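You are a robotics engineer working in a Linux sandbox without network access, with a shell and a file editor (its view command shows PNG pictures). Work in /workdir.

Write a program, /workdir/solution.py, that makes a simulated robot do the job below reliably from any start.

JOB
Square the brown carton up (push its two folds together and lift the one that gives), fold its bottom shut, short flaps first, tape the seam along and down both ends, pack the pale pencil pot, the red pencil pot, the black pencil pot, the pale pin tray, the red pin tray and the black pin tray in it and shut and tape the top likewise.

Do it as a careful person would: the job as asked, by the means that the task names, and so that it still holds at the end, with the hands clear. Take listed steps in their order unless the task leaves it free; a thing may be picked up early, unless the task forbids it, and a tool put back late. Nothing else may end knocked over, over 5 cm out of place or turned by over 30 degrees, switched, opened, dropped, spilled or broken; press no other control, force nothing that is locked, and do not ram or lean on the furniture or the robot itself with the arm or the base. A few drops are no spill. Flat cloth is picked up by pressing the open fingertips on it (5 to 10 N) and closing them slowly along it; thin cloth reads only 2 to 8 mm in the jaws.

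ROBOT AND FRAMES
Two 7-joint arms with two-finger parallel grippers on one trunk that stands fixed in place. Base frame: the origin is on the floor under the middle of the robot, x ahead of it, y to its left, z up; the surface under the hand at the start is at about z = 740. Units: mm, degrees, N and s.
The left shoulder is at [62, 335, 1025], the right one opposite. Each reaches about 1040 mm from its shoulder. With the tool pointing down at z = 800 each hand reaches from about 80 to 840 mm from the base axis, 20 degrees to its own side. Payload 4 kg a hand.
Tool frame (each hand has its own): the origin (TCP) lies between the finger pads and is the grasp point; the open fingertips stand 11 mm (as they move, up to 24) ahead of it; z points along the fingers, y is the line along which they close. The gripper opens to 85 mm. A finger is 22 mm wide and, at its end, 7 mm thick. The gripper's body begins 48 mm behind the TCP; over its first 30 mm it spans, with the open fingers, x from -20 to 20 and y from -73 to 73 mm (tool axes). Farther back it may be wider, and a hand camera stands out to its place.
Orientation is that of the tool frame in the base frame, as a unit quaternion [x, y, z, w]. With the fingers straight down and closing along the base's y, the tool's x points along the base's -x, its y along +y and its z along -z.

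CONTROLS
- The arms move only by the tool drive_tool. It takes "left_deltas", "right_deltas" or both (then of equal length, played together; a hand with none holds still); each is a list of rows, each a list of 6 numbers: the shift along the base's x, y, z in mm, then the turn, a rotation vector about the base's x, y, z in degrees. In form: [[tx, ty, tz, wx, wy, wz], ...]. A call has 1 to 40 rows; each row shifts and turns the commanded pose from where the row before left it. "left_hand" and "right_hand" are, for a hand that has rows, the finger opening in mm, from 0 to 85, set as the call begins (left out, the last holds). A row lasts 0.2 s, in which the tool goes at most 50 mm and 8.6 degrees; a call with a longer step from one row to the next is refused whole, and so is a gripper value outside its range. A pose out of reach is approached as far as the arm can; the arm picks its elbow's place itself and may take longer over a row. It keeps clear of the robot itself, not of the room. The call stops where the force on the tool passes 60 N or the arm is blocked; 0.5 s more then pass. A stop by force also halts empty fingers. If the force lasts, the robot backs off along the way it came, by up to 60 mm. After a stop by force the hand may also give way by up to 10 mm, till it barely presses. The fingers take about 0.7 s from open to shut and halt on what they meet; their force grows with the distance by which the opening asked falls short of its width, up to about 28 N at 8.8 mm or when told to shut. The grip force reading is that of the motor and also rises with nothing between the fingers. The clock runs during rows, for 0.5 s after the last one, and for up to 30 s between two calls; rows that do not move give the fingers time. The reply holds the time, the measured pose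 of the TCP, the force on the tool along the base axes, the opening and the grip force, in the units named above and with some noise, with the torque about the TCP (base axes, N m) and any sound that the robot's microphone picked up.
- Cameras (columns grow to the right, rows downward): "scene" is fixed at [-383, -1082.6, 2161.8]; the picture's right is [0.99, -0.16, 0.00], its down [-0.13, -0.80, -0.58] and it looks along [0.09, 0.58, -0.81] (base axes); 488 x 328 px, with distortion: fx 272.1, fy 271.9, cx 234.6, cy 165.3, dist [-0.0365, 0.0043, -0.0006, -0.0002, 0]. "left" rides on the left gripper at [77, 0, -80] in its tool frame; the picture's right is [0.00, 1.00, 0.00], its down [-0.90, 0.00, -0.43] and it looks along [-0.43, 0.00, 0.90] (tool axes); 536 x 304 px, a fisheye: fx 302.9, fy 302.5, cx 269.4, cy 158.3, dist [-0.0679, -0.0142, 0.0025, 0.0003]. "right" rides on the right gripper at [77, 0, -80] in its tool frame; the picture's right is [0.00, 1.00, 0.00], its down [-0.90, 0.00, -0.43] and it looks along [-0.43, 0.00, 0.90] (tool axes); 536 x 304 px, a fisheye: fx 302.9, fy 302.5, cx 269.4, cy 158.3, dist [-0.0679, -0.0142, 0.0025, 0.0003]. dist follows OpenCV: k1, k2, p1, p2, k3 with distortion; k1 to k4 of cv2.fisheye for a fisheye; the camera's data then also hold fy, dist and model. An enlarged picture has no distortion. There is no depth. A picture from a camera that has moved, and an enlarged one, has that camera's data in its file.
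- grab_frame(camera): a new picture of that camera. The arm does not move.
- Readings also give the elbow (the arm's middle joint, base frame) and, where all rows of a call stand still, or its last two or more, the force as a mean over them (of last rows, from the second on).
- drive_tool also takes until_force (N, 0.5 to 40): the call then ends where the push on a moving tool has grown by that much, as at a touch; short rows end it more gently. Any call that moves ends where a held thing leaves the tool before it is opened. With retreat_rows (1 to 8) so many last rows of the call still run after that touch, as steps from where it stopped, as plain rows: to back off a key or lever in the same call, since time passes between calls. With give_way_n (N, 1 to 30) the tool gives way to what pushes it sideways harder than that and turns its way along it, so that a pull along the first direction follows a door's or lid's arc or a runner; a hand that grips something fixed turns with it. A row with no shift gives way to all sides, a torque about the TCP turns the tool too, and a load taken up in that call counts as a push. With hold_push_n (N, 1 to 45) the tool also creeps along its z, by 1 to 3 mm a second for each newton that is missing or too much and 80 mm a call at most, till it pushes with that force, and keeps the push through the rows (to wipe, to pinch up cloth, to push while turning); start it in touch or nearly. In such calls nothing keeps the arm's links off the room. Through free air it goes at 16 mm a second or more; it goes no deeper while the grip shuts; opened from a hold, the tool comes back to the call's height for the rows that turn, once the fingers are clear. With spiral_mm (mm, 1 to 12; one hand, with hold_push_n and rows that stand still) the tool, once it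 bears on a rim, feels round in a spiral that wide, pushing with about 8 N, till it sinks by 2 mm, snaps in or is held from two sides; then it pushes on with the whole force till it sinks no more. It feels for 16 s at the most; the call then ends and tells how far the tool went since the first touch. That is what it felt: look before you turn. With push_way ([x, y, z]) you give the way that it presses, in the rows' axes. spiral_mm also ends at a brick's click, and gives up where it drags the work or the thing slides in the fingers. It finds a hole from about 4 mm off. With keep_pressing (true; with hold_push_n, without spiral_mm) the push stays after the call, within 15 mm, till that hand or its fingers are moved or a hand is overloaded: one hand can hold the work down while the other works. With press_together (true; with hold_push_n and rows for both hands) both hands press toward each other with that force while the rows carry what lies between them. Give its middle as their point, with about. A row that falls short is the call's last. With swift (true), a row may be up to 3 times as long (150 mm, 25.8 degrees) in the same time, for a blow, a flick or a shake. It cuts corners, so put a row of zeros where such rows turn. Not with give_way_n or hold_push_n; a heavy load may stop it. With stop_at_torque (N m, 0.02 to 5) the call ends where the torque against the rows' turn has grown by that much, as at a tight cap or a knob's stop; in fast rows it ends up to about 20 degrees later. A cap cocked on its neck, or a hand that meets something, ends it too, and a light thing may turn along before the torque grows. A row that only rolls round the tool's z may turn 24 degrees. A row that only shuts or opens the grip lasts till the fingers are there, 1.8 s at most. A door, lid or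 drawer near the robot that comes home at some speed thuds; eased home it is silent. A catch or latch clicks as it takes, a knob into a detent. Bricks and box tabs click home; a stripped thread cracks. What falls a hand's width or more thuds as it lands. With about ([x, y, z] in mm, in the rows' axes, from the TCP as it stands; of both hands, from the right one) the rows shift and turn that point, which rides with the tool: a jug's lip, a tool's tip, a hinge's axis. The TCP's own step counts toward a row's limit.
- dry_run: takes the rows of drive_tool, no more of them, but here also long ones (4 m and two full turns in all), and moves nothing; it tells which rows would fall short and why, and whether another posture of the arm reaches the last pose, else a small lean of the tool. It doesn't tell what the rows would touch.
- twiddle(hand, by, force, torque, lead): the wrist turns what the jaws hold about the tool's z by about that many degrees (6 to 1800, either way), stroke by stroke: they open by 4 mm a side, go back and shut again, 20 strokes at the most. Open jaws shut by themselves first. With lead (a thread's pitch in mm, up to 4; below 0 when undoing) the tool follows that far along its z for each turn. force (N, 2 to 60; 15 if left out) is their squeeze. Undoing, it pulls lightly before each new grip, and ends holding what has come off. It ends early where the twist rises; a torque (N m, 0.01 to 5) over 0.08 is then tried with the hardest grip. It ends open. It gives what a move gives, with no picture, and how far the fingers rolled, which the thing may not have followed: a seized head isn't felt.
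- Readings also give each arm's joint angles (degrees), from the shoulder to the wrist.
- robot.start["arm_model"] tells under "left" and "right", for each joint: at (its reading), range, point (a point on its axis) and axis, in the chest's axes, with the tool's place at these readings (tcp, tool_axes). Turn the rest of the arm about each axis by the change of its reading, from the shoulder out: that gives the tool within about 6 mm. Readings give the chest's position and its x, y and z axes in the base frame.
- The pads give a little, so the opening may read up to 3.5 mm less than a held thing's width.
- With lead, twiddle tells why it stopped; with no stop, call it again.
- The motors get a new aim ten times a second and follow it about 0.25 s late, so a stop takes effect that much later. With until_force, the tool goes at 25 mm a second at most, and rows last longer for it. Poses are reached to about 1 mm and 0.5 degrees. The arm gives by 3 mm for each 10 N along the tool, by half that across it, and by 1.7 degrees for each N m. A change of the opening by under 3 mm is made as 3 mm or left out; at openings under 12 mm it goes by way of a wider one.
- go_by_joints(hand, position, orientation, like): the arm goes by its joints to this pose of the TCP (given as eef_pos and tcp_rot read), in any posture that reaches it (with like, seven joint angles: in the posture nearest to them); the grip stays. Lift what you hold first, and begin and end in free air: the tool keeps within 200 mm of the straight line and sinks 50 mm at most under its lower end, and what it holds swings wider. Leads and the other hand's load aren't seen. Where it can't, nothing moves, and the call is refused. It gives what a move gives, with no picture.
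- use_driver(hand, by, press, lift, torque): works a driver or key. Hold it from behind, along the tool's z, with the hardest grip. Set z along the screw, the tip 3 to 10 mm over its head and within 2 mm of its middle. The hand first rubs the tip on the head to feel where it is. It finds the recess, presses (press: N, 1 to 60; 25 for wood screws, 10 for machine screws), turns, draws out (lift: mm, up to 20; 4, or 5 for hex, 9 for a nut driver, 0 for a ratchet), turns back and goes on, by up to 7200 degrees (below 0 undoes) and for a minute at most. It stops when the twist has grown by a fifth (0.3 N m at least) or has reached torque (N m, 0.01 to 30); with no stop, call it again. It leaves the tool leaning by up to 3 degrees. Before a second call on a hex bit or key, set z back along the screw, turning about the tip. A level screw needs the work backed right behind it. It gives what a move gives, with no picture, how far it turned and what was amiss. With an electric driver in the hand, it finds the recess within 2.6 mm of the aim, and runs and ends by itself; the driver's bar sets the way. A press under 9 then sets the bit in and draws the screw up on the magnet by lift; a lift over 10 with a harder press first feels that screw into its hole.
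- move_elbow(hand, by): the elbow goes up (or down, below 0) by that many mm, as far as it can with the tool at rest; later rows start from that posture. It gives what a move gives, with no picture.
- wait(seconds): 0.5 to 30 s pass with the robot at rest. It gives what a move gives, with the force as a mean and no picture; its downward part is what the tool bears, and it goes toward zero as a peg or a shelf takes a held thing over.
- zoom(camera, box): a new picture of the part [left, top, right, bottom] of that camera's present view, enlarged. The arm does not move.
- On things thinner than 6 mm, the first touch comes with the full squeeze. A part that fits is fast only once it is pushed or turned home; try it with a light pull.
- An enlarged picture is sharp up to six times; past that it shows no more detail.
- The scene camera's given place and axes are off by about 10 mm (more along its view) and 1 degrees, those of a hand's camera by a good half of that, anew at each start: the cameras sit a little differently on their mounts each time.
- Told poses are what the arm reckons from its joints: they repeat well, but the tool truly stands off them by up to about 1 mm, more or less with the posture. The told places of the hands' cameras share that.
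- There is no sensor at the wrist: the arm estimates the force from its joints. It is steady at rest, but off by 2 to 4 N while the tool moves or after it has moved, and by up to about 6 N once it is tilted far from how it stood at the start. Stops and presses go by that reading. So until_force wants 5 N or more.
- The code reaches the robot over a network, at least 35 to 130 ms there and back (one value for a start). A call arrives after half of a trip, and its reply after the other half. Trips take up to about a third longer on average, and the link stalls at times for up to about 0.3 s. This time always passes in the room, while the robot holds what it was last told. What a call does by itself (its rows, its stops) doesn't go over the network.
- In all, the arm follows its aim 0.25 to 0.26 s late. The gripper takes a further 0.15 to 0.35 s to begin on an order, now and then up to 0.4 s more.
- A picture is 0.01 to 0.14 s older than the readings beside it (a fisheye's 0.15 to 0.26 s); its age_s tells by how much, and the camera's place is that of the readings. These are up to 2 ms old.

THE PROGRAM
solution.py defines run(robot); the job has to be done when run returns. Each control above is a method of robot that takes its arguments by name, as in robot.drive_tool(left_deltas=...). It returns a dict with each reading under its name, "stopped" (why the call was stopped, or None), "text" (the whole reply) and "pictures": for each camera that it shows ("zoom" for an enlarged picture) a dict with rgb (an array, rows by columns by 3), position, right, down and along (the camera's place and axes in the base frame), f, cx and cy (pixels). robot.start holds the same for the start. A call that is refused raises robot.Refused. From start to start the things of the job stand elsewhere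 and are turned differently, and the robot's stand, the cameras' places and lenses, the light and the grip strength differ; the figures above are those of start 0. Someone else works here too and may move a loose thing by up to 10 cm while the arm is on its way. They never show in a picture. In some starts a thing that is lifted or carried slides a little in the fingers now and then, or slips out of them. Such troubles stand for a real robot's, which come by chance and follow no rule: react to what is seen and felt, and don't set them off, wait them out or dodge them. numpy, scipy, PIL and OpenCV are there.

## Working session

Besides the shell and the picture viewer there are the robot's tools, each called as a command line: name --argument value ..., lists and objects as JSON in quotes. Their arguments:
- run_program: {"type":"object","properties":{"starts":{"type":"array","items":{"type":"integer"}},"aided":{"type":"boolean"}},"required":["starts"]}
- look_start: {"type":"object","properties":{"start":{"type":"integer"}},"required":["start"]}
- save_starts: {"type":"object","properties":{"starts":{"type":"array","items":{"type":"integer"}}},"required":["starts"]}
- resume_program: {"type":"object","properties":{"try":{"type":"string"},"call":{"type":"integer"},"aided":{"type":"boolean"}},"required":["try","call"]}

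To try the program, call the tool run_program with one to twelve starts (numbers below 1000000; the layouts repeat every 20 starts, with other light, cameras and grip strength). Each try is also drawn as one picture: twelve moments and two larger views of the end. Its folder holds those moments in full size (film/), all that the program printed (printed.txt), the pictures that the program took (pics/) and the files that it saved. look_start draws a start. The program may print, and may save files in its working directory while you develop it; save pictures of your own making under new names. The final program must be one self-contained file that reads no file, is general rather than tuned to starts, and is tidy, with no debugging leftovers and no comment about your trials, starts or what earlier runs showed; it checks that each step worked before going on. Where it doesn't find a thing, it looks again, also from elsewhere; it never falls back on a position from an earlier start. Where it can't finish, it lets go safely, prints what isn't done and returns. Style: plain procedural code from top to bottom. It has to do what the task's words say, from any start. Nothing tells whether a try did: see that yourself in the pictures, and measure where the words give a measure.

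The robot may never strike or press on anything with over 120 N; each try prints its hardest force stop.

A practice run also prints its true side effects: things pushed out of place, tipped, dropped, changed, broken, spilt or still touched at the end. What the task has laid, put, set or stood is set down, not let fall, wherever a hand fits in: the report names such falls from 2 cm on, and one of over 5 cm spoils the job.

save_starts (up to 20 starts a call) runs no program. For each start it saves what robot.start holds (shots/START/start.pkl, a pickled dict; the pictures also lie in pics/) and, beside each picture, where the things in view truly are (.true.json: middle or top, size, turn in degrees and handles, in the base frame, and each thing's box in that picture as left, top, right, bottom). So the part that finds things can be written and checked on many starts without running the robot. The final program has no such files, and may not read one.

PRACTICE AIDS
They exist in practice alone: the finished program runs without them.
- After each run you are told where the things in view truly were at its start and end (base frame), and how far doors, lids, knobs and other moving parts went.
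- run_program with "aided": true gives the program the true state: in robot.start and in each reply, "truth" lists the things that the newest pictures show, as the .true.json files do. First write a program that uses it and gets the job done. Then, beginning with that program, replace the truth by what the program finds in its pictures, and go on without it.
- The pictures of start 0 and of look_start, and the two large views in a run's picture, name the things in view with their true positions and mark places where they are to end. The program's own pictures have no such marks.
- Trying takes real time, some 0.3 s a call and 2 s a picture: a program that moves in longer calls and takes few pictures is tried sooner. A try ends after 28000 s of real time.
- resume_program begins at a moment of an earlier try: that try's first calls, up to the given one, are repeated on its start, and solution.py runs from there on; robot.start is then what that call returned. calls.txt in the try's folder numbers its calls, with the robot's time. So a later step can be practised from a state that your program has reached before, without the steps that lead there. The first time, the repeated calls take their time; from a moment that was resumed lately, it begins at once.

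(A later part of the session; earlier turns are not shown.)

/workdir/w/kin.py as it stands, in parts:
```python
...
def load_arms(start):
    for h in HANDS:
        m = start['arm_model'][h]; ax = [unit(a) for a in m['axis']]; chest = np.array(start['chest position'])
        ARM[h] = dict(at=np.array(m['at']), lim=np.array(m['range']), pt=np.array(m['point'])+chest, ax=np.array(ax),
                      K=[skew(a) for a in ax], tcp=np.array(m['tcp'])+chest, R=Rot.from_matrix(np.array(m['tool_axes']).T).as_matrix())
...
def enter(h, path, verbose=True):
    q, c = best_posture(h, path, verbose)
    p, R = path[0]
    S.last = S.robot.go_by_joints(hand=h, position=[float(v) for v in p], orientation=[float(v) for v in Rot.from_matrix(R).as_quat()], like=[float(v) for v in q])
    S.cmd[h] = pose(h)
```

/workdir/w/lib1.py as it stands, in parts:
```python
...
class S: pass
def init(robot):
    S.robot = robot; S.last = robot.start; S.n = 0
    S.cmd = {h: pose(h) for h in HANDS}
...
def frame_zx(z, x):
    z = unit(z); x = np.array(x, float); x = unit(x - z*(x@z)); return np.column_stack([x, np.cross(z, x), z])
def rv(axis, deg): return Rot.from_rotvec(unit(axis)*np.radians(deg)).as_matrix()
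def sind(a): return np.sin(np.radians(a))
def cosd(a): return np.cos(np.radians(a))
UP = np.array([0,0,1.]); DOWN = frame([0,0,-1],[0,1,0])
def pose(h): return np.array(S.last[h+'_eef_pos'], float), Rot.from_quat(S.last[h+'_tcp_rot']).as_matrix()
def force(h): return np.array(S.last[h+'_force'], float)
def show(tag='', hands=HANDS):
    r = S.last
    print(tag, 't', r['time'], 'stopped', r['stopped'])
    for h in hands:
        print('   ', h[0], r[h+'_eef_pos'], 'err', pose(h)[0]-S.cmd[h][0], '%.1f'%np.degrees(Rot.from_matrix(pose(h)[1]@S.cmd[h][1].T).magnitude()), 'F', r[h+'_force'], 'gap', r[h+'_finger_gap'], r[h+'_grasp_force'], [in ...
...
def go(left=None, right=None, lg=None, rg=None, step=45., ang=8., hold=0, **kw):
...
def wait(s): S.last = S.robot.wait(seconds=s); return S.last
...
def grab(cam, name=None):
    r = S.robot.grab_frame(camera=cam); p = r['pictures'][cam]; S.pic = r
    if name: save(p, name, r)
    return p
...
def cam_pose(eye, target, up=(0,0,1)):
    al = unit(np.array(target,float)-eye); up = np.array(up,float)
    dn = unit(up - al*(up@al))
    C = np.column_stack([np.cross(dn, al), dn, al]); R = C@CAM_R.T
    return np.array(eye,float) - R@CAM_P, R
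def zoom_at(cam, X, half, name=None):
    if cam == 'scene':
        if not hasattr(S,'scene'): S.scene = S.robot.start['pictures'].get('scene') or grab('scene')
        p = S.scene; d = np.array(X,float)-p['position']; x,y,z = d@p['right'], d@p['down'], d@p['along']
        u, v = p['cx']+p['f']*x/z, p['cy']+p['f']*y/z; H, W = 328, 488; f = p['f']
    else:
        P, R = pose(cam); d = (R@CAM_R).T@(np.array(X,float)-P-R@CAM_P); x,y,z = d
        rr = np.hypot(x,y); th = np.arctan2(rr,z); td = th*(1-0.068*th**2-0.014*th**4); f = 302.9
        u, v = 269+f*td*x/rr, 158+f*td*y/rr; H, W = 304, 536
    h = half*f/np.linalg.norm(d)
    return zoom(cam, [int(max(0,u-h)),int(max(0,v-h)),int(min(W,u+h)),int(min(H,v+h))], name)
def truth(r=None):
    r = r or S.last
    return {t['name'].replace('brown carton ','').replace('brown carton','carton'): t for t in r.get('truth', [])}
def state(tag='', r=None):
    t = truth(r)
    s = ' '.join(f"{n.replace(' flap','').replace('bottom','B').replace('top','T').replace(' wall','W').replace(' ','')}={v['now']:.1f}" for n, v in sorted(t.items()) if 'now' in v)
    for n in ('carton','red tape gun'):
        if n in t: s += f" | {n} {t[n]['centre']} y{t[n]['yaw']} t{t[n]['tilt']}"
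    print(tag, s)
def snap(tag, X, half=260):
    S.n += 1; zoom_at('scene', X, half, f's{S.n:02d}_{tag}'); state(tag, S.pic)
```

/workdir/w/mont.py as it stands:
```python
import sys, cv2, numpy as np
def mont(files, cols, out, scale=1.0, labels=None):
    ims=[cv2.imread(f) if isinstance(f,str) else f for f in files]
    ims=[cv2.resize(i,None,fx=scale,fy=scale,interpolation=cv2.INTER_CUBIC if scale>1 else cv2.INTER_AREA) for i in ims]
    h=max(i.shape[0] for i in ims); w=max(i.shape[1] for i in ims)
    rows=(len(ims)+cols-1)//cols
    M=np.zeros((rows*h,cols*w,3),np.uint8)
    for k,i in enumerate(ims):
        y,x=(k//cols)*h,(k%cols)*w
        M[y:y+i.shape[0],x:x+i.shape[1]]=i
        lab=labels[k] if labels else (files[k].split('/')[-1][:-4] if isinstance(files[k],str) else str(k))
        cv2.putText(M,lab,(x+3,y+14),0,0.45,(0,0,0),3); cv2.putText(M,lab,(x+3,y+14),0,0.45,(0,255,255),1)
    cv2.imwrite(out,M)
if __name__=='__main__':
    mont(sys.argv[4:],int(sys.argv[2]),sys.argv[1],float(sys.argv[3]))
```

View /workdir/w/m.png

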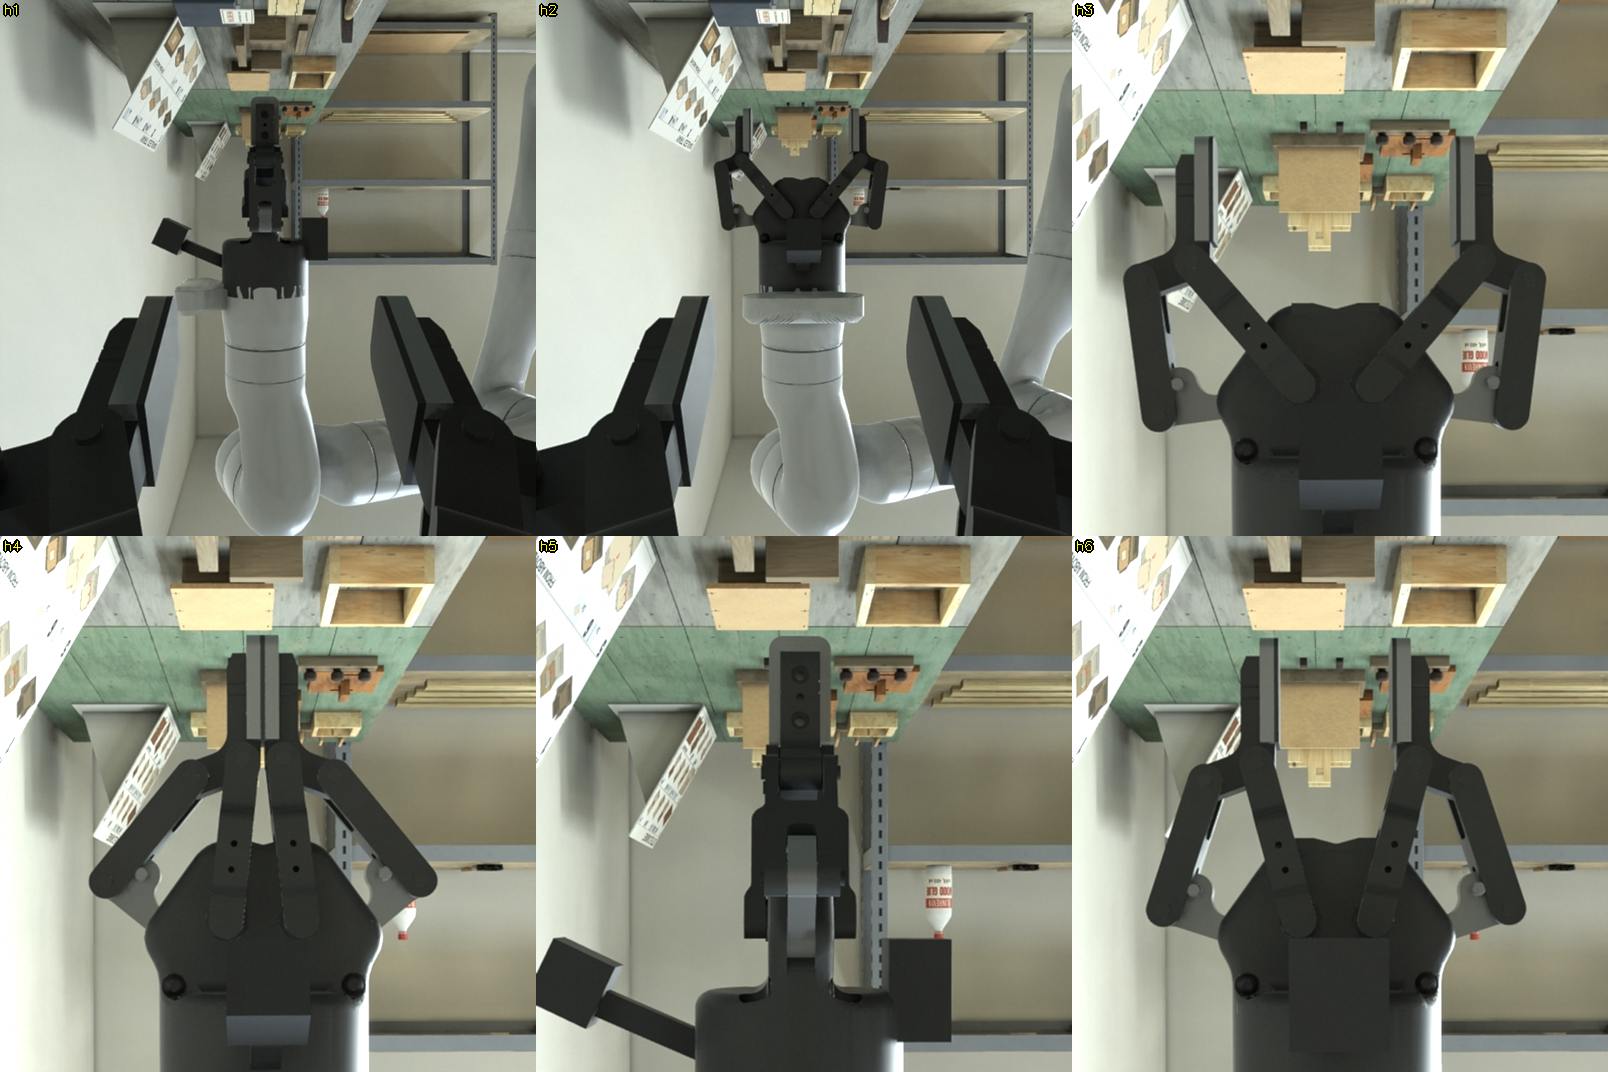

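resume_program --try "009_start3" --call 22 --aided true

```text
start 3: the program ran to its end; ended at 109 s after 7 calls; force stops 0; side effects: pk pot1 is still touched; pk pot1 does not stay where it was left; picture: runs/011_start3/film.png
truly, at the start (base frame, mm): brown carton middle [373.0, -155.0, 742.0], turned -90.0 degrees; pale pencil pot middle [572.0, 179.0, 775.0], turned -32.0 degrees; brown carton inside top [331.0, -155.0, 823.0], turned -90.0 degrees; red pencil pot middle [383.0, 103.0, 775.0], turned -168.0 degrees; black pencil pot middle [235.0, 185.0, 775.0], turned 3.0 degrees; pale pin tray middle [545.0, -47.0, 757.0], turned -80.0 degrees; red pin tray middle [345.0, 256.0, 757.0], turned 152.0 degrees; black pin tray middle [581.0, 64.0, 757.0], turned 144.0 degrees; leaflet middle [707.0, -235.0, 873.0], turned -90.0 degrees; brown carton front top flap middle [462.0, -155.0, 742.0], turned to 0.0 degrees (shut 90.0, open 0.0); brown carton left top flap middle [458.0, -125.0, 748.0], turned to 0.0 degrees (shut 90.0, open 0.0); brown carton back top flap middle [462.0, -315.0, 751.0], turned to 0.0 degrees (shut 90.0, open 0.0); brown carton left wall middle [373.0, -125.0, 748.0], turned to 2.0 degrees (shut 90.0, open 0.0); brown carton back wall middle [373.0, -315.0, 751.0], turned to 178.0 degrees (shut 90.0, open 0.0); brown carton left bottom flap middle [288.0, -125.0, 748.0], turned to 0.0 degrees (shut 90.0, open 0.0); brown carton front bottom flap middle [284.0, -155.0, 742.0], turned to 0.0 degrees (shut 90.0, open 0.0)
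truly, at the end (base frame, mm): brown carton middle [367.0, -220.0, 742.0], turned -91.0 degrees; pale pencil pot middle [572.0, 179.0, 775.0], turned -32.0 degrees; red pencil pot middle [379.0, 110.0, 780.0], turned -175.0 degrees; pale pin tray middle [545.0, -47.0, 757.0], turned -80.0 degrees; red pin tray middle [345.0, 256.0, 757.0], turned 152.0 degrees; black pin tray middle [581.0, 64.0, 757.0], turned 144.0 degrees; brown carton left wall middle [368.0, -153.0, 812.0], turned to 56.6 degrees (shut 90.0, open 0.0); brown carton left top flap middle [453.0, -155.0, 812.0], turned to 0.0 degrees (shut 90.0, open 0.0); brown carton left bottom flap middle [284.0, -151.0, 812.0], turned to 0.0 degrees (shut 90.0, open 0.0); brown carton front top flap middle [456.0, -222.0, 742.0], turned to 0.7 degrees (shut 90.0, open 0.0); brown carton front bottom flap middle [278.0, -219.0, 742.0], turned to 0.4 degrees (shut 90.0, open 0.0); brown carton back wall middle [365.0, -308.0, 879.0], turned to 123.4 degrees (shut 90.0, open 0.0); brown carton back top flap middle [454.0, -310.0, 879.0], turned to 0.1 degrees (shut 90.0, open 0.0); brown carton back bottom flap middle [276.0, -307.0, 879.0], turned to 0.1 degrees (shut 90.0, open 0.0); brown carton right wall middle [364.0, -376.0, 809.0], turned to 56.6 degrees (shut 90.0, open 0.0); brown carton right top flap middle [449.0, -378.0, 809.0], turned to -0.0 degrees (shut 90.0, open 0.0)
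truly, parts that move: brown carton front top flap turns from 90 (shut) to 0 (open) degrees: 0 at the start, 0 to 0.7 on the way, 0.7 at the end; brown carton left top flap turns from 90 (shut) to 0 (open) degrees: 0 at the start, 0 to 0 on the way, 0 at the end; brown carton back top flap turns from 90 (shut) to 0 (open) degrees: 0 at the start, 0 to 0.1 on the way, 0.1 at the end; brown carton left wall turns from 90 (shut) to 0 (open) degrees: 2 at the start, 2 to 120 on the way, 56.6 at the end; brown carton back wall turns from 90 (shut) to 0 (open) degrees: 178 at the start, 60 to 178 on the way, 123.4 at the end; brown carton left bottom flap turns from 90 (shut) to 0 (open) degrees: 0 at the start, 0 to 0 on the way, 0 at the end; brown carton front bottom flap turns from 90 (shut) to 0 (open) degrees: 0 at the start, 0 to 0.4 on the way, 0.4 at the end; brown carton right wall turns from 90 (shut) to 0 (open) degrees: 44.7 at the start, 44.6 to 120 on the way, 56.6 at the end
held backB=0.1 backT=0.1 backW=60.0 frontT=0.1 leftB=0.0 leftT=0.0 leftW=120.0 rightB=-0.0 rightT=-0.0 rightW=120.0 | carton [372.0, -216.0, 752.0] y-90.0 t5
rel backB=0.1 backT=0.1 backW=123.4 frontB=0.4 frontT=0.7 leftB=0.0 leftT=0.0 leftW=56.6 rightW=56.6 | carton [367.0, -220.0, 742.0] y-91.0 t0
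rel backB=0.1 backT=0.1 backW=123.4 frontB=0.4 frontT=0.7 leftB=0.0 leftT=0.0 leftW=56.6 rightW=56.6 | carton [367.0, -220.0, 742.0] y-91.0 t0
rel backB=0.1 backT=0.1 backW=123.4 frontB=0.4 frontT=0.7 leftB=0.0 leftT=0.0 leftW=56.6 rightW=56.6 | carton [367.0, -220.0, 742.0] y-91.0 t0
```

```bash
cd /workdir; cat > w/vis.py <<'E'
import numpy as np, cv2, pickle
def project(p, X):
    d = np.asarray(X,float)-p['position']; x, y, z = d@p['right'], d@p['down'], d@p['along']
    fy = p.get('fy', p['f']); k = p.get('dist')
    if p.get('model') == 'fisheye':
        r = np.hypot(x,y)+1e-9; t = np.arctan2(r,z); s = t*(1+k[0]*t**2+k[1]*t**4+k[2]*t**6+k[3]*t**8)/r; a, b = x*s, y*s
    else:
        a, b = x/z, y/z
        if k is not None: r2 = a*a+b*b; s = 1+k[0]*r2+k[1]*r2*r2; a, b = a*s, b*s
    return np.stack([p['cx']+p['f']*a, p['cy']+fy*b], -1)
def ray(p, u, v):
    return p['along']+p['right']*(u-p['cx'])/p['f']+p['down']*(v-p['cy'])/p['f']
def ortho(p, O, ex, ey, xr, yr, res, grid=10):
    xs = np.arange(xr[0], xr[1], res); ys = np.arange(yr[1], yr[0], -res)
    X = np.asarray(O,float)+xs[None,:,None]*np.asarray(ex)+ys[:,None,None]*np.asarray(ey)
    uv = project(p, X).astype(np.float32)
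    im = cv2.remap(p['rgb'][:,:,::-1].copy(), uv[...,0], uv[...,1], cv2.INTER_CUBIC)
    if grid:
        ov = im.copy()
        for x in range(int(np.ceil(xr[0]/grid))*grid, int(xr[1]), grid):
            c = int((x-xr[0])/res); cv2.line(ov,(c,0),(c,im.shape[0]),(255,255,255),1); cv2.putText(im,str(x),(c+1,12),0,0.35,(0,255,255),1)
        for y in range(int(np.ceil(yr[0]/grid))*grid, int(yr[1]), grid):
            c = int((yr[1]-y)/res); cv2.line(ov,(0,c),(im.shape[1],c),(255,255,255),1); cv2.putText(im,str(y),(1,c-2),0,0.35,(0,255,255),1)
        im = cv2.addWeighted(im,0.8,ov,0.2,0)
    return im
def load(f): return pickle.load(open(f,'rb'))[0]
def tri(obs):
    A = np.zeros((3,3)); b = np.zeros(3)
    for p,u,v in obs:
        d = ray(p,u,v); d /= np.linalg.norm(d); M = np.eye(3)-np.outer(d,d); A += M; b += M@p['position']
    return np.linalg.solve(A,b)
E
python3 - <<'E'
import sys; sys.path.insert(0,'/workdir/w')
from vis import *; from mont import mont
np.set_printoptions(precision=1,suppress=True)
R='/workdir/runs/003_start3/'
g={k:load(R+f'g{k}.pkl') for k in range(7)}
a=np.radians(10); ex=np.array([np.cos(a),np.sin(a),0]); ey=np.array([-np.sin(a),np.cos(a),0]); O=np.array([392,-571,740.])
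def G(X): d=X-O; return np.array([d@ex,d@ey,d[2]])
f=lambda u,v:(535-u,535-v)
print('roller top',G(tri([(g[1],*f(408,217)),(g[3],*f(1331-1072,101)),(g[5],*f(911-536,743-536))])))
print('blade tip top',G(tri([(g[1],*f(262,312)),(g[3],*f(1383-1072,163)),(g[5],*f(776-536,768-536))])))
print('blade root top',G(tri([(g[1],*f(331,353)),(g[3],*f(1421-1072,141)),(g[5],*f(818-536,810-536))])))
print('hub top',G(tri([(g[2],*f(783-536,222)),(g[6],*f(1359-1072,794-536))])))
ims=[ortho(g[2],O+[0,0,54],ex,ey,(-165,165),(-75,75),0.25,10),ortho(g[0],O+[0,0,44],ex,ey,(-165,165),(-75,75),0.25,10)]
cv2.imwrite('/workdir/w/m.png',np.vstack(ims))
E
```

```text
roller top [141.2 -49.   57.4]
blade tip top [130.9 -24.   55.9]
blade root top [122.7 -33.6  55.8]
hub top [35.7  8.5 67.7]
```

View /workdir/w/m.png

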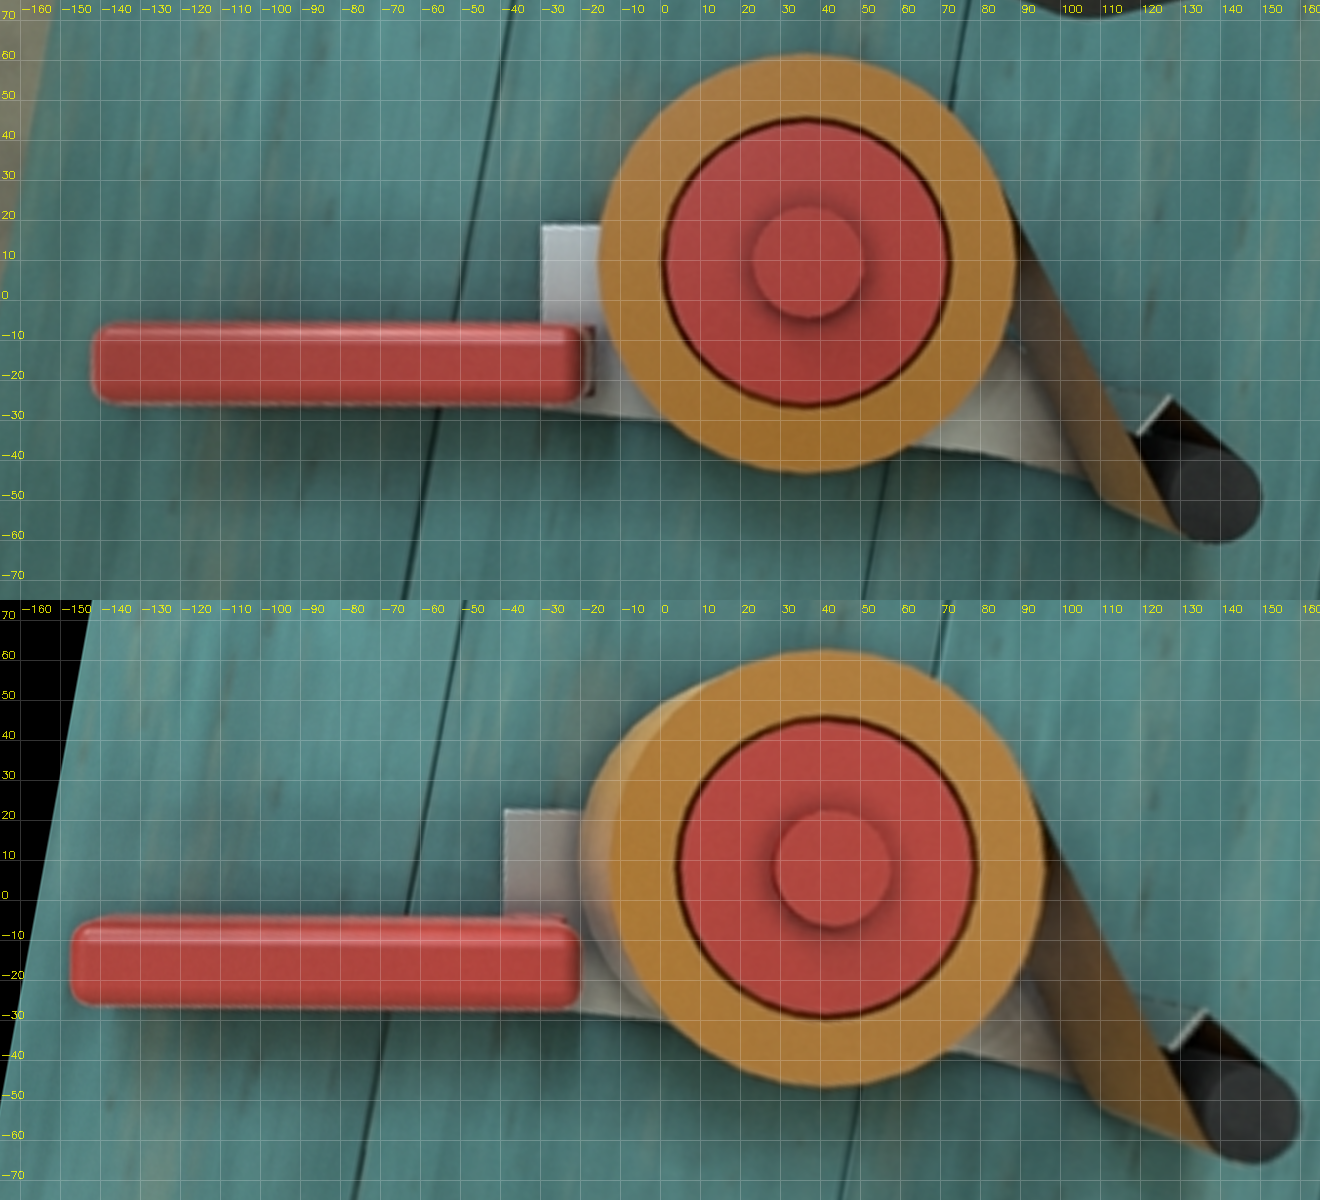

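```bash
cd /workdir; cat > w/gun.py <<'E'
ROLLER = np.array([141.5,-50.5,0.])
def gun_grip(gamma, xg=-55):
    z = np.array([sind(gamma),0,-cosd(gamma)]); x = np.array([cosd(gamma),0,sind(gamma)])
    return np.array([xg,-17,2.]), frame_zx(z, x)
def hand_for_gun(G, grip):
    return G[0]+G[1]@grip[0], G[1]@grip[1]
def gun_at(roller, s, phi):
    x = -(s*cosd(phi)+UP*sind(phi)); y = -s*sind(phi)+UP*cosd(phi)
    R = np.column_stack([x,y,np.cross(x,y)]); return roller-R@ROLLER, R
def gun_err(grip, tag=''):
    t = truth(S.pic).get('red tape gun')
    if not t: print(tag, 'gun not seen'); return
    p, R = pose('right'); Rg = R@grip[1].T; pg = p-Rg@grip[0]
    print(tag, 'centre', Rg.T@(np.array(t['centre'])-pg), 'handle', Rg.T@(np.array(t['handles'][0])-pg)-[-93.4,-17,0], 'tilt', t['tilt'], 'F', force('right'), S.last['right_wrist_torque'], 'gap', S.last['right_finger_gap'], S.last['right_grasp_force'])
E
cat > w/e3.py <<'E'
def run(robot):
    init(robot); load_arms(robot.start)
    G0 = (np.array([392,-571,769.]), rv(UP,10)); grip = gun_grip(45)
    p, R = hand_for_gun(G0, grip); s = np.array([0,-1.,0])
    A = np.array([373,-150,749.5+12])
    path = [(p+200*UP,R),(p,R),(p+250*UP,R), hand_for_gun(gun_at(A+100*UP,s,90),grip), hand_for_gun(gun_at(A,s,90),grip), hand_for_gun(gun_at(A+250*s,s,45),grip)]
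    enter('right', path)
    go(right=[(p-60*R[:,2]+10*UP,R),(p,R)], rg=60, hold=1); show('at')
    go(rg=0, hold=5); show('shut', ['right'])
    snap('shut', G0[0], 200); gun_err(grip)
    go(right=(p+60*UP,R), step=10, hold=2); snap('lift', G0[0]+60*UP, 200); gun_err(grip)
    wait(5); snap('lift', G0[0]+60*UP, 200); gun_err(grip)
    enter('left', [cam_pose(np.array([330,100,950.]), A+40*UP)])
    go(right=path[2:4], step=25, ang=5, hold=2); snap('up', A+200*UP, 250); gun_err(grip); show('up')
    grab('right', 'own')
E
cat w/lib1.py w/kin.py w/gun.py w/e3.py > solution.py
```

```text
(no output)
```

run_program --starts '[3]' --aided true

```text
start 3: the program ran to its end; ended at 36 s after 12 calls; force stops 0; side effects: tape gun is still touched; picture: runs/012_start3/film.png
truly, at the start (base frame, mm): brown carton middle [373.0, -155.0, 742.0], turned -90.0 degrees; pale pencil pot middle [572.0, 179.0, 775.0], turned -32.0 degrees; brown carton inside top [331.0, -155.0, 823.0], turned -90.0 degrees; red pencil pot middle [383.0, 103.0, 775.0], turned -168.0 degrees; black pencil pot middle [235.0, 185.0, 775.0], turned 3.0 degrees; pale pin tray middle [545.0, -47.0, 757.0], turned -80.0 degrees; red pin tray middle [345.0, 256.0, 757.0], turned 152.0 degrees; black pin tray middle [581.0, 64.0, 757.0], turned 144.0 degrees; leaflet middle [707.0, -235.0, 873.0], turned -90.0 degrees; brown carton front top flap middle [462.0, -155.0, 742.0], turned to 0.0 degrees (shut 90.0, open 0.0); brown carton left top flap middle [458.0, -125.0, 748.0], turned to 0.0 degrees (shut 90.0, open 0.0); brown carton back top flap middle [462.0, -315.0, 751.0], turned to 0.0 degrees (shut 90.0, open 0.0); brown carton left wall middle [373.0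, -125.0, 748.0], turned to 2.0 degrees (shut 90.0, open 0.0); brown carton back wall middle [373.0, -315.0, 751.0], turned to 178.0 degrees (shut 90.0, open 0.0); brown carton left bottom flap middle [288.0, -125.0, 748.0], turned to 0.0 degrees (shut 90.0, open 0.0); brown carton front bottom flap middle [284.0, -155.0, 742.0], turned to 0.0 degrees (shut 90.0, open 0.0)
truly, at the end (base frame, mm): brown carton middle [373.0, -155.0, 742.0], turned -90.0 degrees; pale pencil pot middle [572.0, 179.0, 775.0], turned -32.0 degrees; brown carton inside top [331.0, -155.0, 823.0], turned -90.0 degrees; red pencil pot middle [383.0, 103.0, 775.0], turned -168.0 degrees; black pencil pot middle [235.0, 185.0, 775.0], turned 3.0 degrees; pale pin tray middle [545.0, -47.0, 757.0], turned -80.0 degrees; red pin tray middle [345.0, 256.0, 757.0], turned 152.0 degrees; black pin tray middle [581.0, 64.0, 757.0], turned 144.0 degrees; red tape gun middle [371.0, -99.0, 1004.0], turned 178.0 degrees; brown carton left wall middle [373.0, -125.0, 748.0], turned to 2.0 degrees (shut 90.0, open 0.0); brown carton left bottom flap middle [288.0, -125.0, 748.0], turned to 0.0 degrees (shut 90.0, open 0.0); brown carton left top flap middle [458.0, -125.0, 748.0], turned to 0.0 degrees (shut 90.0, open 0.0); brown carton front bottom flap middle [284.0, -155.0, 742.0], turned to 0.0 degrees (shut 90.0, open 0.0); brown carton front top flap middle [462.0, -155.0, 742.0], turned to 0.0 degrees (shut 90.0, open 0.0); brown carton back wall middle [373.0, -315.0, 751.0], turned to 178.0 degrees (shut 90.0, open 0.0); brown carton back bottom flap middle [284.0, -315.0, 751.0], turned to 0.0 degrees (shut 90.0, open 0.0)
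truly, parts that move: brown carton front top flap turns from 90 (shut) to 0 (open) degrees: 0 at the start, 0 to 0 on the way, 0 at the end; brown carton left top flap turns from 90 (shut) to 0 (open) degrees: 0 at the start, 0 to 0 on the way, 0 at the end; brown carton back top flap turns from 90 (shut) to 0 (open) degrees: 0 at the start, 0 to 0 on the way, 0 at the end; brown carton left wall turns from 90 (shut) to 0 (open) degrees: 2 at the start, 2 to 2 on the way, 2 at the end; brown carton back wall turns from 90 (shut) to 0 (open) degrees: 178 at the start, 178 to 178 on the way, 178 at the end; brown carton left bottom flap turns from 90 (shut) to 0 (open) degrees: 0 at the start, 0 to 0 on the way, 0 at the end; brown carton front bottom flap turns from 90 (shut) to 0 (open) degrees: 0 at the start, 0 to 0 on the way, 0 at the end; brown carton back bottom flap turns from 90 (shut) to 0 (open) degrees: 0 at the start, 0 to 0 on the way, 0 at the end
  posture right cost 15.1 [-28  24  65 126 -67  79 141] [-28  59   9  61  -6 119  57] max [ 45  59  72 133  94 120 177]
at t 10.1 stopped None
    l [480.9, 253.3, 1024.1] err [0.  0.  0.1] 0.0 F [-0.9, 0.9, 0.7] gap 85.1 0.0 [-12, 20, -32, 88, 11, 73, 158]
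    r [341.1, -596.8, 771.2] err [0.3 0.5 0.2] 0.4 F [1.6, -1.8, -3.4] gap 60.5 0.2 [-113, 65, -52, 130, -80, -1, 174]
shut t 12.5 stopped None
    r [341.1, -596.7, 771.3] err [0.3 0.6 0.3] 0.2 F [0.1, -2.7, -2.2] gap 22.0 20.2 [-113, 65, -52, 130, -80, -1, 174]
shut backB=0.0 backT=0.0 backW=178.0 frontB=0.0 rightB=-0.0 rightT=-0.0 rightW=2.0 | carton [373.0, -155.0, 742.0] y-90.0 t0 | red tape gun [392.0, -570.0, 769.0] y10.0 t0
 centre [-0.2  0.3 -0.1] handle [-0.2  0.5 -0.4] tilt 0 F [ 0.1 -2.7 -2.2] [-0.14, -0.61, 0.02] gap 22.0 20.2
lift backB=0.0 backT=0.0 backW=178.0 rightT=-0.0 rightW=2.0 | carton [373.0, -155.0, 742.0] y-90.0 t0 | red tape gun [392.0, -570.0, 827.0] y10.0 t3
 centre [ 0.4  0.9 -1.5] handle [0.1 0.3 1.5] tilt 3 F [ 0.5 -1.  -7.2] [0.04, -0.1, -0.16] gap 22.0 19.4
lift backB=0.0 backT=0.0 backW=178.0 rightB=-0.0 rightT=-0.0 rightW=2.0 | carton [373.0, -155.0, 742.0] y-90.0 t0 | red tape gun [392.0, -570.0, 826.0] y10.0 t2
 centre [ 0.3  0.5 -2.1] handle [ 0.1 -0.3  1.4] tilt 2 F [ 1.7 -0.7 -6.8] [0.04, 0.03, -0.08] gap 22.0 19.8
  posture left cost 0.2 [  2  19 -37 125 140 -17  80] [  2  19 -37 125 140 -17  80] max [  2  19  37 125 140  17  80]
up backB=0.0 backW=178.0 frontB=0.0 frontT=0.0 leftB=0.0 leftT=0.0 leftW=2.0 | carton [373.0, -155.0, 742.0] y-90.0 t0 | red tape gun [371.0, -99.0, 1004.0] y179.0 t92
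 centre [ 0.5  1.  -2.3] handle [0.9 0.2 1.9] tilt 92 F [ 1.1 -2.7 -0.8] [0.33, -0.34, -0.32] gap 22.0 20.0
up t 36.2 stopped None
    l [348.4, -7.0, 927.1] err [0.  0.1 0. ] 0.1 F [-1.9, -1.4, -1.6] gap 85.1 0.0 [4, 19, -35, 125, 137, -18, 83]
    r [375.2, -117.1, 1059.5] err [ 0.2 -0.6  1.5] 0.1 F [1.1, -2.7, -0.8] gap 22.0 20.0 [1, 46, -46, 62, 0, 115, -47]
```

```bash
cd /workdir; cat > w/e3.py <<'E'
def run(robot):
    init(robot); load_arms(robot.start)
    grip = gun_grip(45); s = np.array([0,-1.,0])
    S.scene = grab('scene')
    A = np.array([373,-230,752.5+12])
    def at(X, phi): return hand_for_gun(gun_at(X,s,phi),grip)
    def rep(tag, X):
        S.n += 1; zoom_at('left', X, 90, f's{S.n:02d}_{tag}'); gun_err(grip, tag)
        if S.last['stopped'] or 'sound' in S.last['text']: print('   ', S.last['stopped'], [l for l in S.last['text'].split('\n') if 'sound' in l or 'hear' in l])
    go(right=at(A+20*UP,90), left=cam_pose(np.array([230,-130,880.]), A+30*UP+50*s), hold=2); rep('above', A)
    go(right=at(A-10*UP,90), step=3, until_force=6); rep('touch', A); show('', ['right'])
    z = pose('right')[0][2]-at(A,90)[0][2]; print('dz', z); A = A+(z-2.5)*UP
    go(right=at(A,90), hold=2); rep('press', A)
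    for d in (10,40,100):
        go(right=at(A+d*s,90), step=8, hold=2); rep(f'roll{d}', A+d*s*0.6)
    B = A+100*s
    for phi in (110,125,132):
        go(right=[at(B,f) for f in np.linspace(phi-6,phi,3)], hold=2); rep(f'phi{phi}', B-20*s)
    go(right=at(B+20*UP,132), step=5, hold=2); rep('up20', B-20*s)
    go(right=at(B+50*UP+30*s,132), step=5, hold=2); rep('up50', B)
    state('', S.pic)
E
cat w/lib1.py w/kin.py w/gun.py w/e3.py > solution.py
```

```text
(no output)
```

resume_program --try "012_start3" --call 10 --aided true

```text
start 3: the program ran to its end; ended at 59 s after 23 calls; force stops 0; side effects: tape gun is still touched; picture: runs/013_start3/film.png
truly, at the start (base frame, mm): brown carton middle [373.0, -155.0, 742.0], turned -90.0 degrees; pale pencil pot middle [572.0, 179.0, 775.0], turned -32.0 degrees; brown carton inside top [331.0, -155.0, 823.0], turned -90.0 degrees; red pencil pot middle [383.0, 103.0, 775.0], turned -168.0 degrees; black pencil pot middle [235.0, 185.0, 775.0], turned 3.0 degrees; pale pin tray middle [545.0, -47.0, 757.0], turned -80.0 degrees; red pin tray middle [345.0, 256.0, 757.0], turned 152.0 degrees; black pin tray middle [581.0, 64.0, 757.0], turned 144.0 degrees; leaflet middle [707.0, -235.0, 873.0], turned -90.0 degrees; brown carton front top flap middle [462.0, -155.0, 742.0], turned to 0.0 degrees (shut 90.0, open 0.0); brown carton left top flap middle [458.0, -125.0, 748.0], turned to 0.0 degrees (shut 90.0, open 0.0); brown carton back top flap middle [462.0, -315.0, 751.0], turned to 0.0 degrees (shut 90.0, open 0.0); brown carton left wall middle [373.0, -125.0, 748.0], turned to 2.0 degrees (shut 90.0, open 0.0); brown carton back wall middle [373.0, -315.0, 751.0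], turned to 178.0 degrees (shut 90.0, open 0.0); brown carton left bottom flap middle [288.0, -125.0, 748.0], turned to 0.0 degrees (shut 90.0, open 0.0); brown carton front bottom flap middle [284.0, -155.0, 742.0], turned to 0.0 degrees (shut 90.0, open 0.0)
truly, at the end (base frame, mm): brown carton middle [373.0, -155.0, 742.0], turned -90.0 degrees; pale pencil pot middle [572.0, 179.0, 775.0], turned -32.0 degrees; brown carton inside top [331.0, -155.0, 823.0], turned -90.0 degrees; red pencil pot middle [383.0, 103.0, 775.0], turned -168.0 degrees; black pencil pot middle [235.0, 185.0, 775.0], turned 3.0 degrees; pale pin tray middle [545.0, -47.0, 757.0], turned -80.0 degrees; red pin tray middle [345.0, 256.0, 757.0], turned 152.0 degrees; black pin tray middle [581.0, 64.0, 757.0], turned 144.0 degrees; red tape gun middle [359.0, -228.0, 898.0], turned -92.0 degrees; brown carton front bottom flap middle [284.0, -155.0, 742.0], turned to 0.0 degrees (shut 90.0, open 0.0); brown carton left bottom flap middle [288.0, -125.0, 748.0], turned to 0.0 degrees (shut 90.0, open 0.0); brown carton left wall middle [373.0, -125.0, 748.0], turned to 2.0 degrees (shut 90.0, open 0.0); brown carton back bottom flap middle [284.0, -315.0, 751.0], turned to 0.0 degrees (shut 90.0, open 0.0); brown carton back wall middle [373.0, -315.0, 751.0], turned to 178.0 degrees (shut 90.0, open 0.0); brown carton front top flap middle [462.0, -155.0, 742.0], turned to 0.0 degrees (shut 90.0, open 0.0); brown carton left top flap middle [458.0, -125.0, 748.0], turned to 0.0 degrees (shut 90.0, open 0.0)
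truly, parts that move: brown carton front top flap turns from 90 (shut) to 0 (open) degrees: 0 at the start, 0 to 0 on the way, 0 at the end; brown carton left top flap turns from 90 (shut) to 0 (open) degrees: 0 at the start, 0 to 0 on the way, 0 at the end; brown carton back top flap turns from 90 (shut) to 0 (open) degrees: 0 at the start, 0 to 0 on the way, 0 at the end; brown carton left wall turns from 90 (shut) to 0 (open) degrees: 2 at the start, 2 to 2 on the way, 2 at the end; brown carton back wall turns from 90 (shut) to 0 (open) degrees: 178 at the start, 178 to 178 on the way, 178 at the end; brown carton left bottom flap turns from 90 (shut) to 0 (open) degrees: 0 at the start, 0 to 0 on the way, 0 at the end; brown carton front bottom flap turns from 90 (shut) to 0 (open) degrees: 0 at the start, 0 to 0 on the way, 0 at the end; brown carton back bottom flap turns from 90 (shut) to 0 (open) degrees: 0 at the start, 0 to 0 on the way, 0 at the end
above centre [ -0.4 -17.9 -16.5] handle [ 0.1 11.7 -3.7] tilt 101 F [  5.3 -16.7  20.8] [-0.52, 0.8, 0.29] gap 41.1 17.8
touch centre [  0.4 -12.1 -17.5] handle [ 0.2  8.4 -4.9] tilt 100 F [ 1.9 -8.8 -1. ] [0.1, 0.23, -0.05] gap 34.8 15.2
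    stopped in row 5 (right hand): the force on the tool changed by as much as was asked; the commanded pose now lies on the row's line, as far along as the tool got []
 t 40.2 stopped stopped in row 5 (right hand): the force on the tool changed by as much as was asked; the commanded pose now lies on the row's line, as far along as the tool got
    r [376.1, -206.9, 982.0] err [0. 0. 0.] 0.0 F [1.9, -8.8, -1.0] gap 34.8 15.2 [-7, 49, -44, 74, 8, 108, -37]
dz 21.0
press centre [  1.4 -16.8 -17.9] handle [ 0.6  8.8 -5.1] tilt 99 F [  1.2 -14.3   2.6] [-0.34, 0.07, 0.32] gap 36.1 19.2
roll10 centre [  1.5 -14.2 -17.7] handle [ 0.8  8.5 -5. ] tilt 99 F [-0.8 -8.2  1.1] [-0.18, 0.22, 0.16] gap 35.6 17.0
roll40 centre [  2.6  -3.8 -20.2] handle [ 2.8  3.2 -6.1] tilt 98 F [-0.1 -3.8 -2.1] [0.11, 0.23, -0.03] gap 25.5 17.7
roll100 centre [  2.8  -0.3 -20.2] handle [ 4.   0.7 -7.5] tilt 97 F [ 1.5 -1.2 -2.8] [0.19, 0.04, -0.21] gap 22.0 19.5
phi110 centre [  3.3   0.  -20.6] handle [ 3.9  1.2 -7.1] tilt 97 F [ 2.1 -1.1 -3.9] [0.23, 0.2, -0.31] gap 22.0 19.7
phi125 centre [  3.5  -0.4 -20.3] handle [ 3.9  1.1 -7.6] tilt 96 F [  3.  -10.8   7.1] [-0.05, 0.29, 0.13] gap 22.0 19.6
phi132 centre [  4.2   0.  -19.9] handle [ 4.7  0.6 -7.4] tilt 95 F [  1.9 -11.2  -0.1] [0.06, 0.11, 0.2] gap 22.0 19.9
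up20 centre [  5.3  -0.6 -17.1] handle [ 5.3  0.5 -9.5] tilt 92 F [  0.4 -11.2 -15.4] [-0.09, -0.15, 0.07] gap 22.4 19.7
up50 centre [  8.  -0. -15.] handle [  7.4   0.5 -12.2] tilt 91 F [ 2.1 -1.1 -3.4] [0.7, 0.24, -0.35] gap 22.0 19.5
 backB=0.0 backW=178.0 frontB=0.0 frontT=0.0 leftB=0.0 leftT=0.0 leftW=2.0 | carton [373.0, -155.0, 742.0] y-90.0 t0 | red tape gun [359.0, -228.0, 898.0] y-92.0 t91
```

```bash
cd /workdir/runs/013_start3; python3 - <<'E'
import sys,glob,cv2; sys.path.insert(0,'/workdir/w')
from mont import mont
f=sorted(glob.glob('s*.png')); f=[f[i] for i in (0,2,5,8,10)]
mont([cv2.rotate(cv2.imread(x),cv2.ROTATE_180) for x in f]+[cv2.imread(sorted(glob.glob('film/*'))[6])],3,'/workdir/w/m.png',0.8,f+['film'])
E
```

```text
(no output)
```

View /workdir/w/m.png

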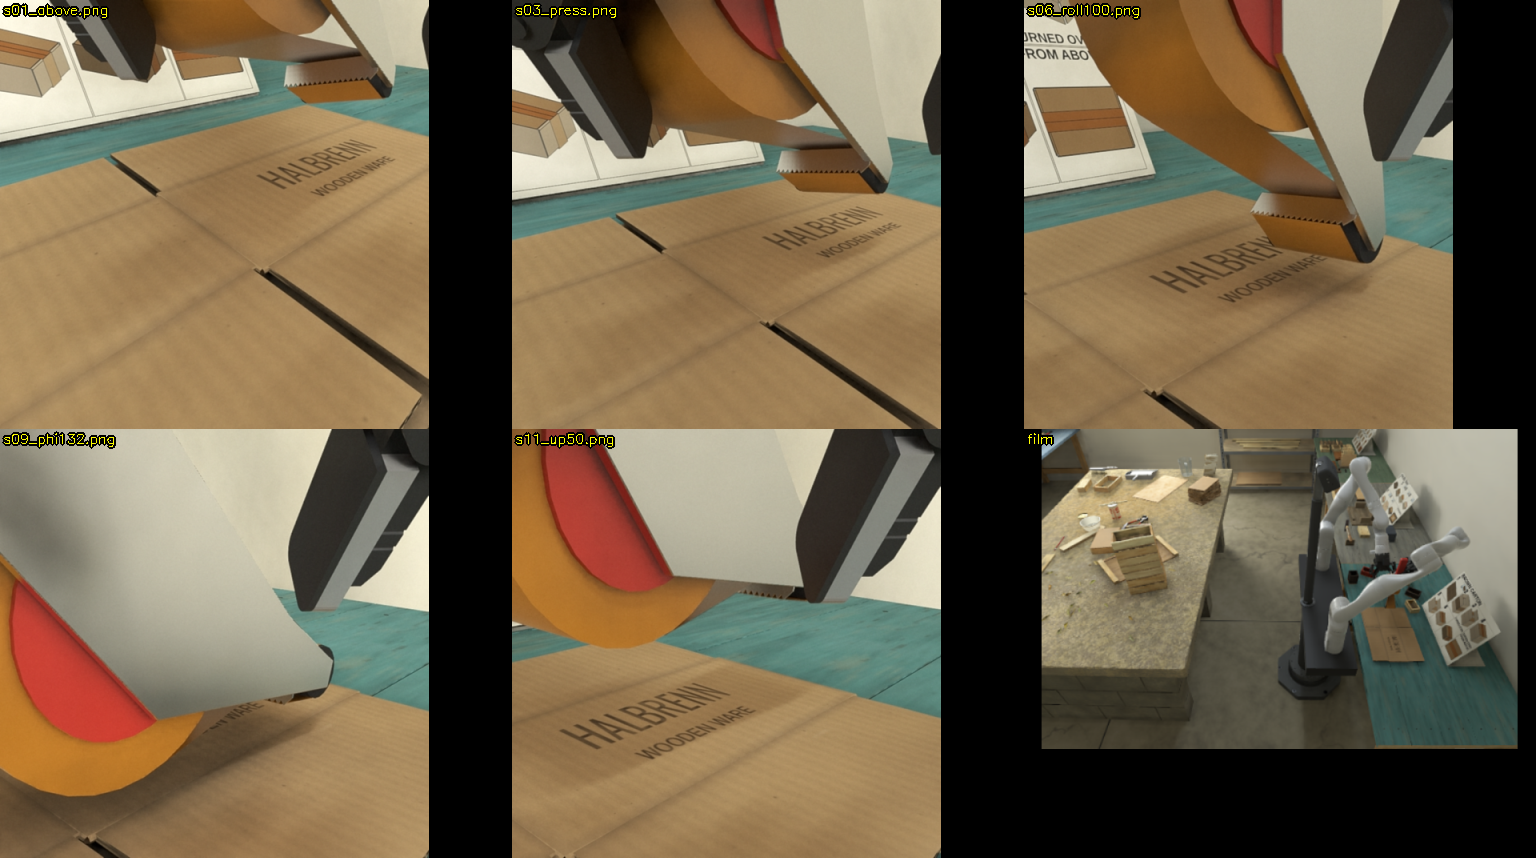

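```bash
cd /workdir; python3 - <<'E'
s=open('w/e3.py').read()
s=s.replace("go(right=at(A+20*UP,90), left=cam_pose(np.array([230,-130,880.]), A+30*UP+50*s), hold=2); rep('above', A)",
"go(left=cam_pose(np.array([190,-20,900.]), A+10*UP+70*s), lg=0); go(right=at(A+20*UP,90), hold=2); rep('above', A)")
open('w/e3.py','w').write(s)
E
cat w/lib1.py w/kin.py w/gun.py w/e3.py > solution.py
cat > w/mm.py <<'E'
import sys,glob,cv2,os; sys.path.insert(0,'/workdir/w')
from mont import mont
# usage: mm.py cols scale rot(0/1) patterns...   (in the newest run, or RUN=...)
run=os.environ.get('RUN') and glob.glob('/workdir/runs/'+os.environ['RUN']+'*')[0] or sorted(glob.glob('/workdir/runs/*'))[-1]
f=[x for p in sys.argv[4:] for x in sorted(glob.glob(run+'/'+p+('' if p.endswith('.png') else '*.png')))]
ims=[cv2.imread(x) for x in f]
if sys.argv[3]=='1': ims=[cv2.rotate(i,cv2.ROTATE_180) if i.shape[1]==536 else i for i in ims]
mont(ims,int(sys.argv[1]),'/workdir/w/m.png',float(sys.argv[2]),[os.path.basename(x)[:-4] for x in f])
E
```

```text
(no output)
```

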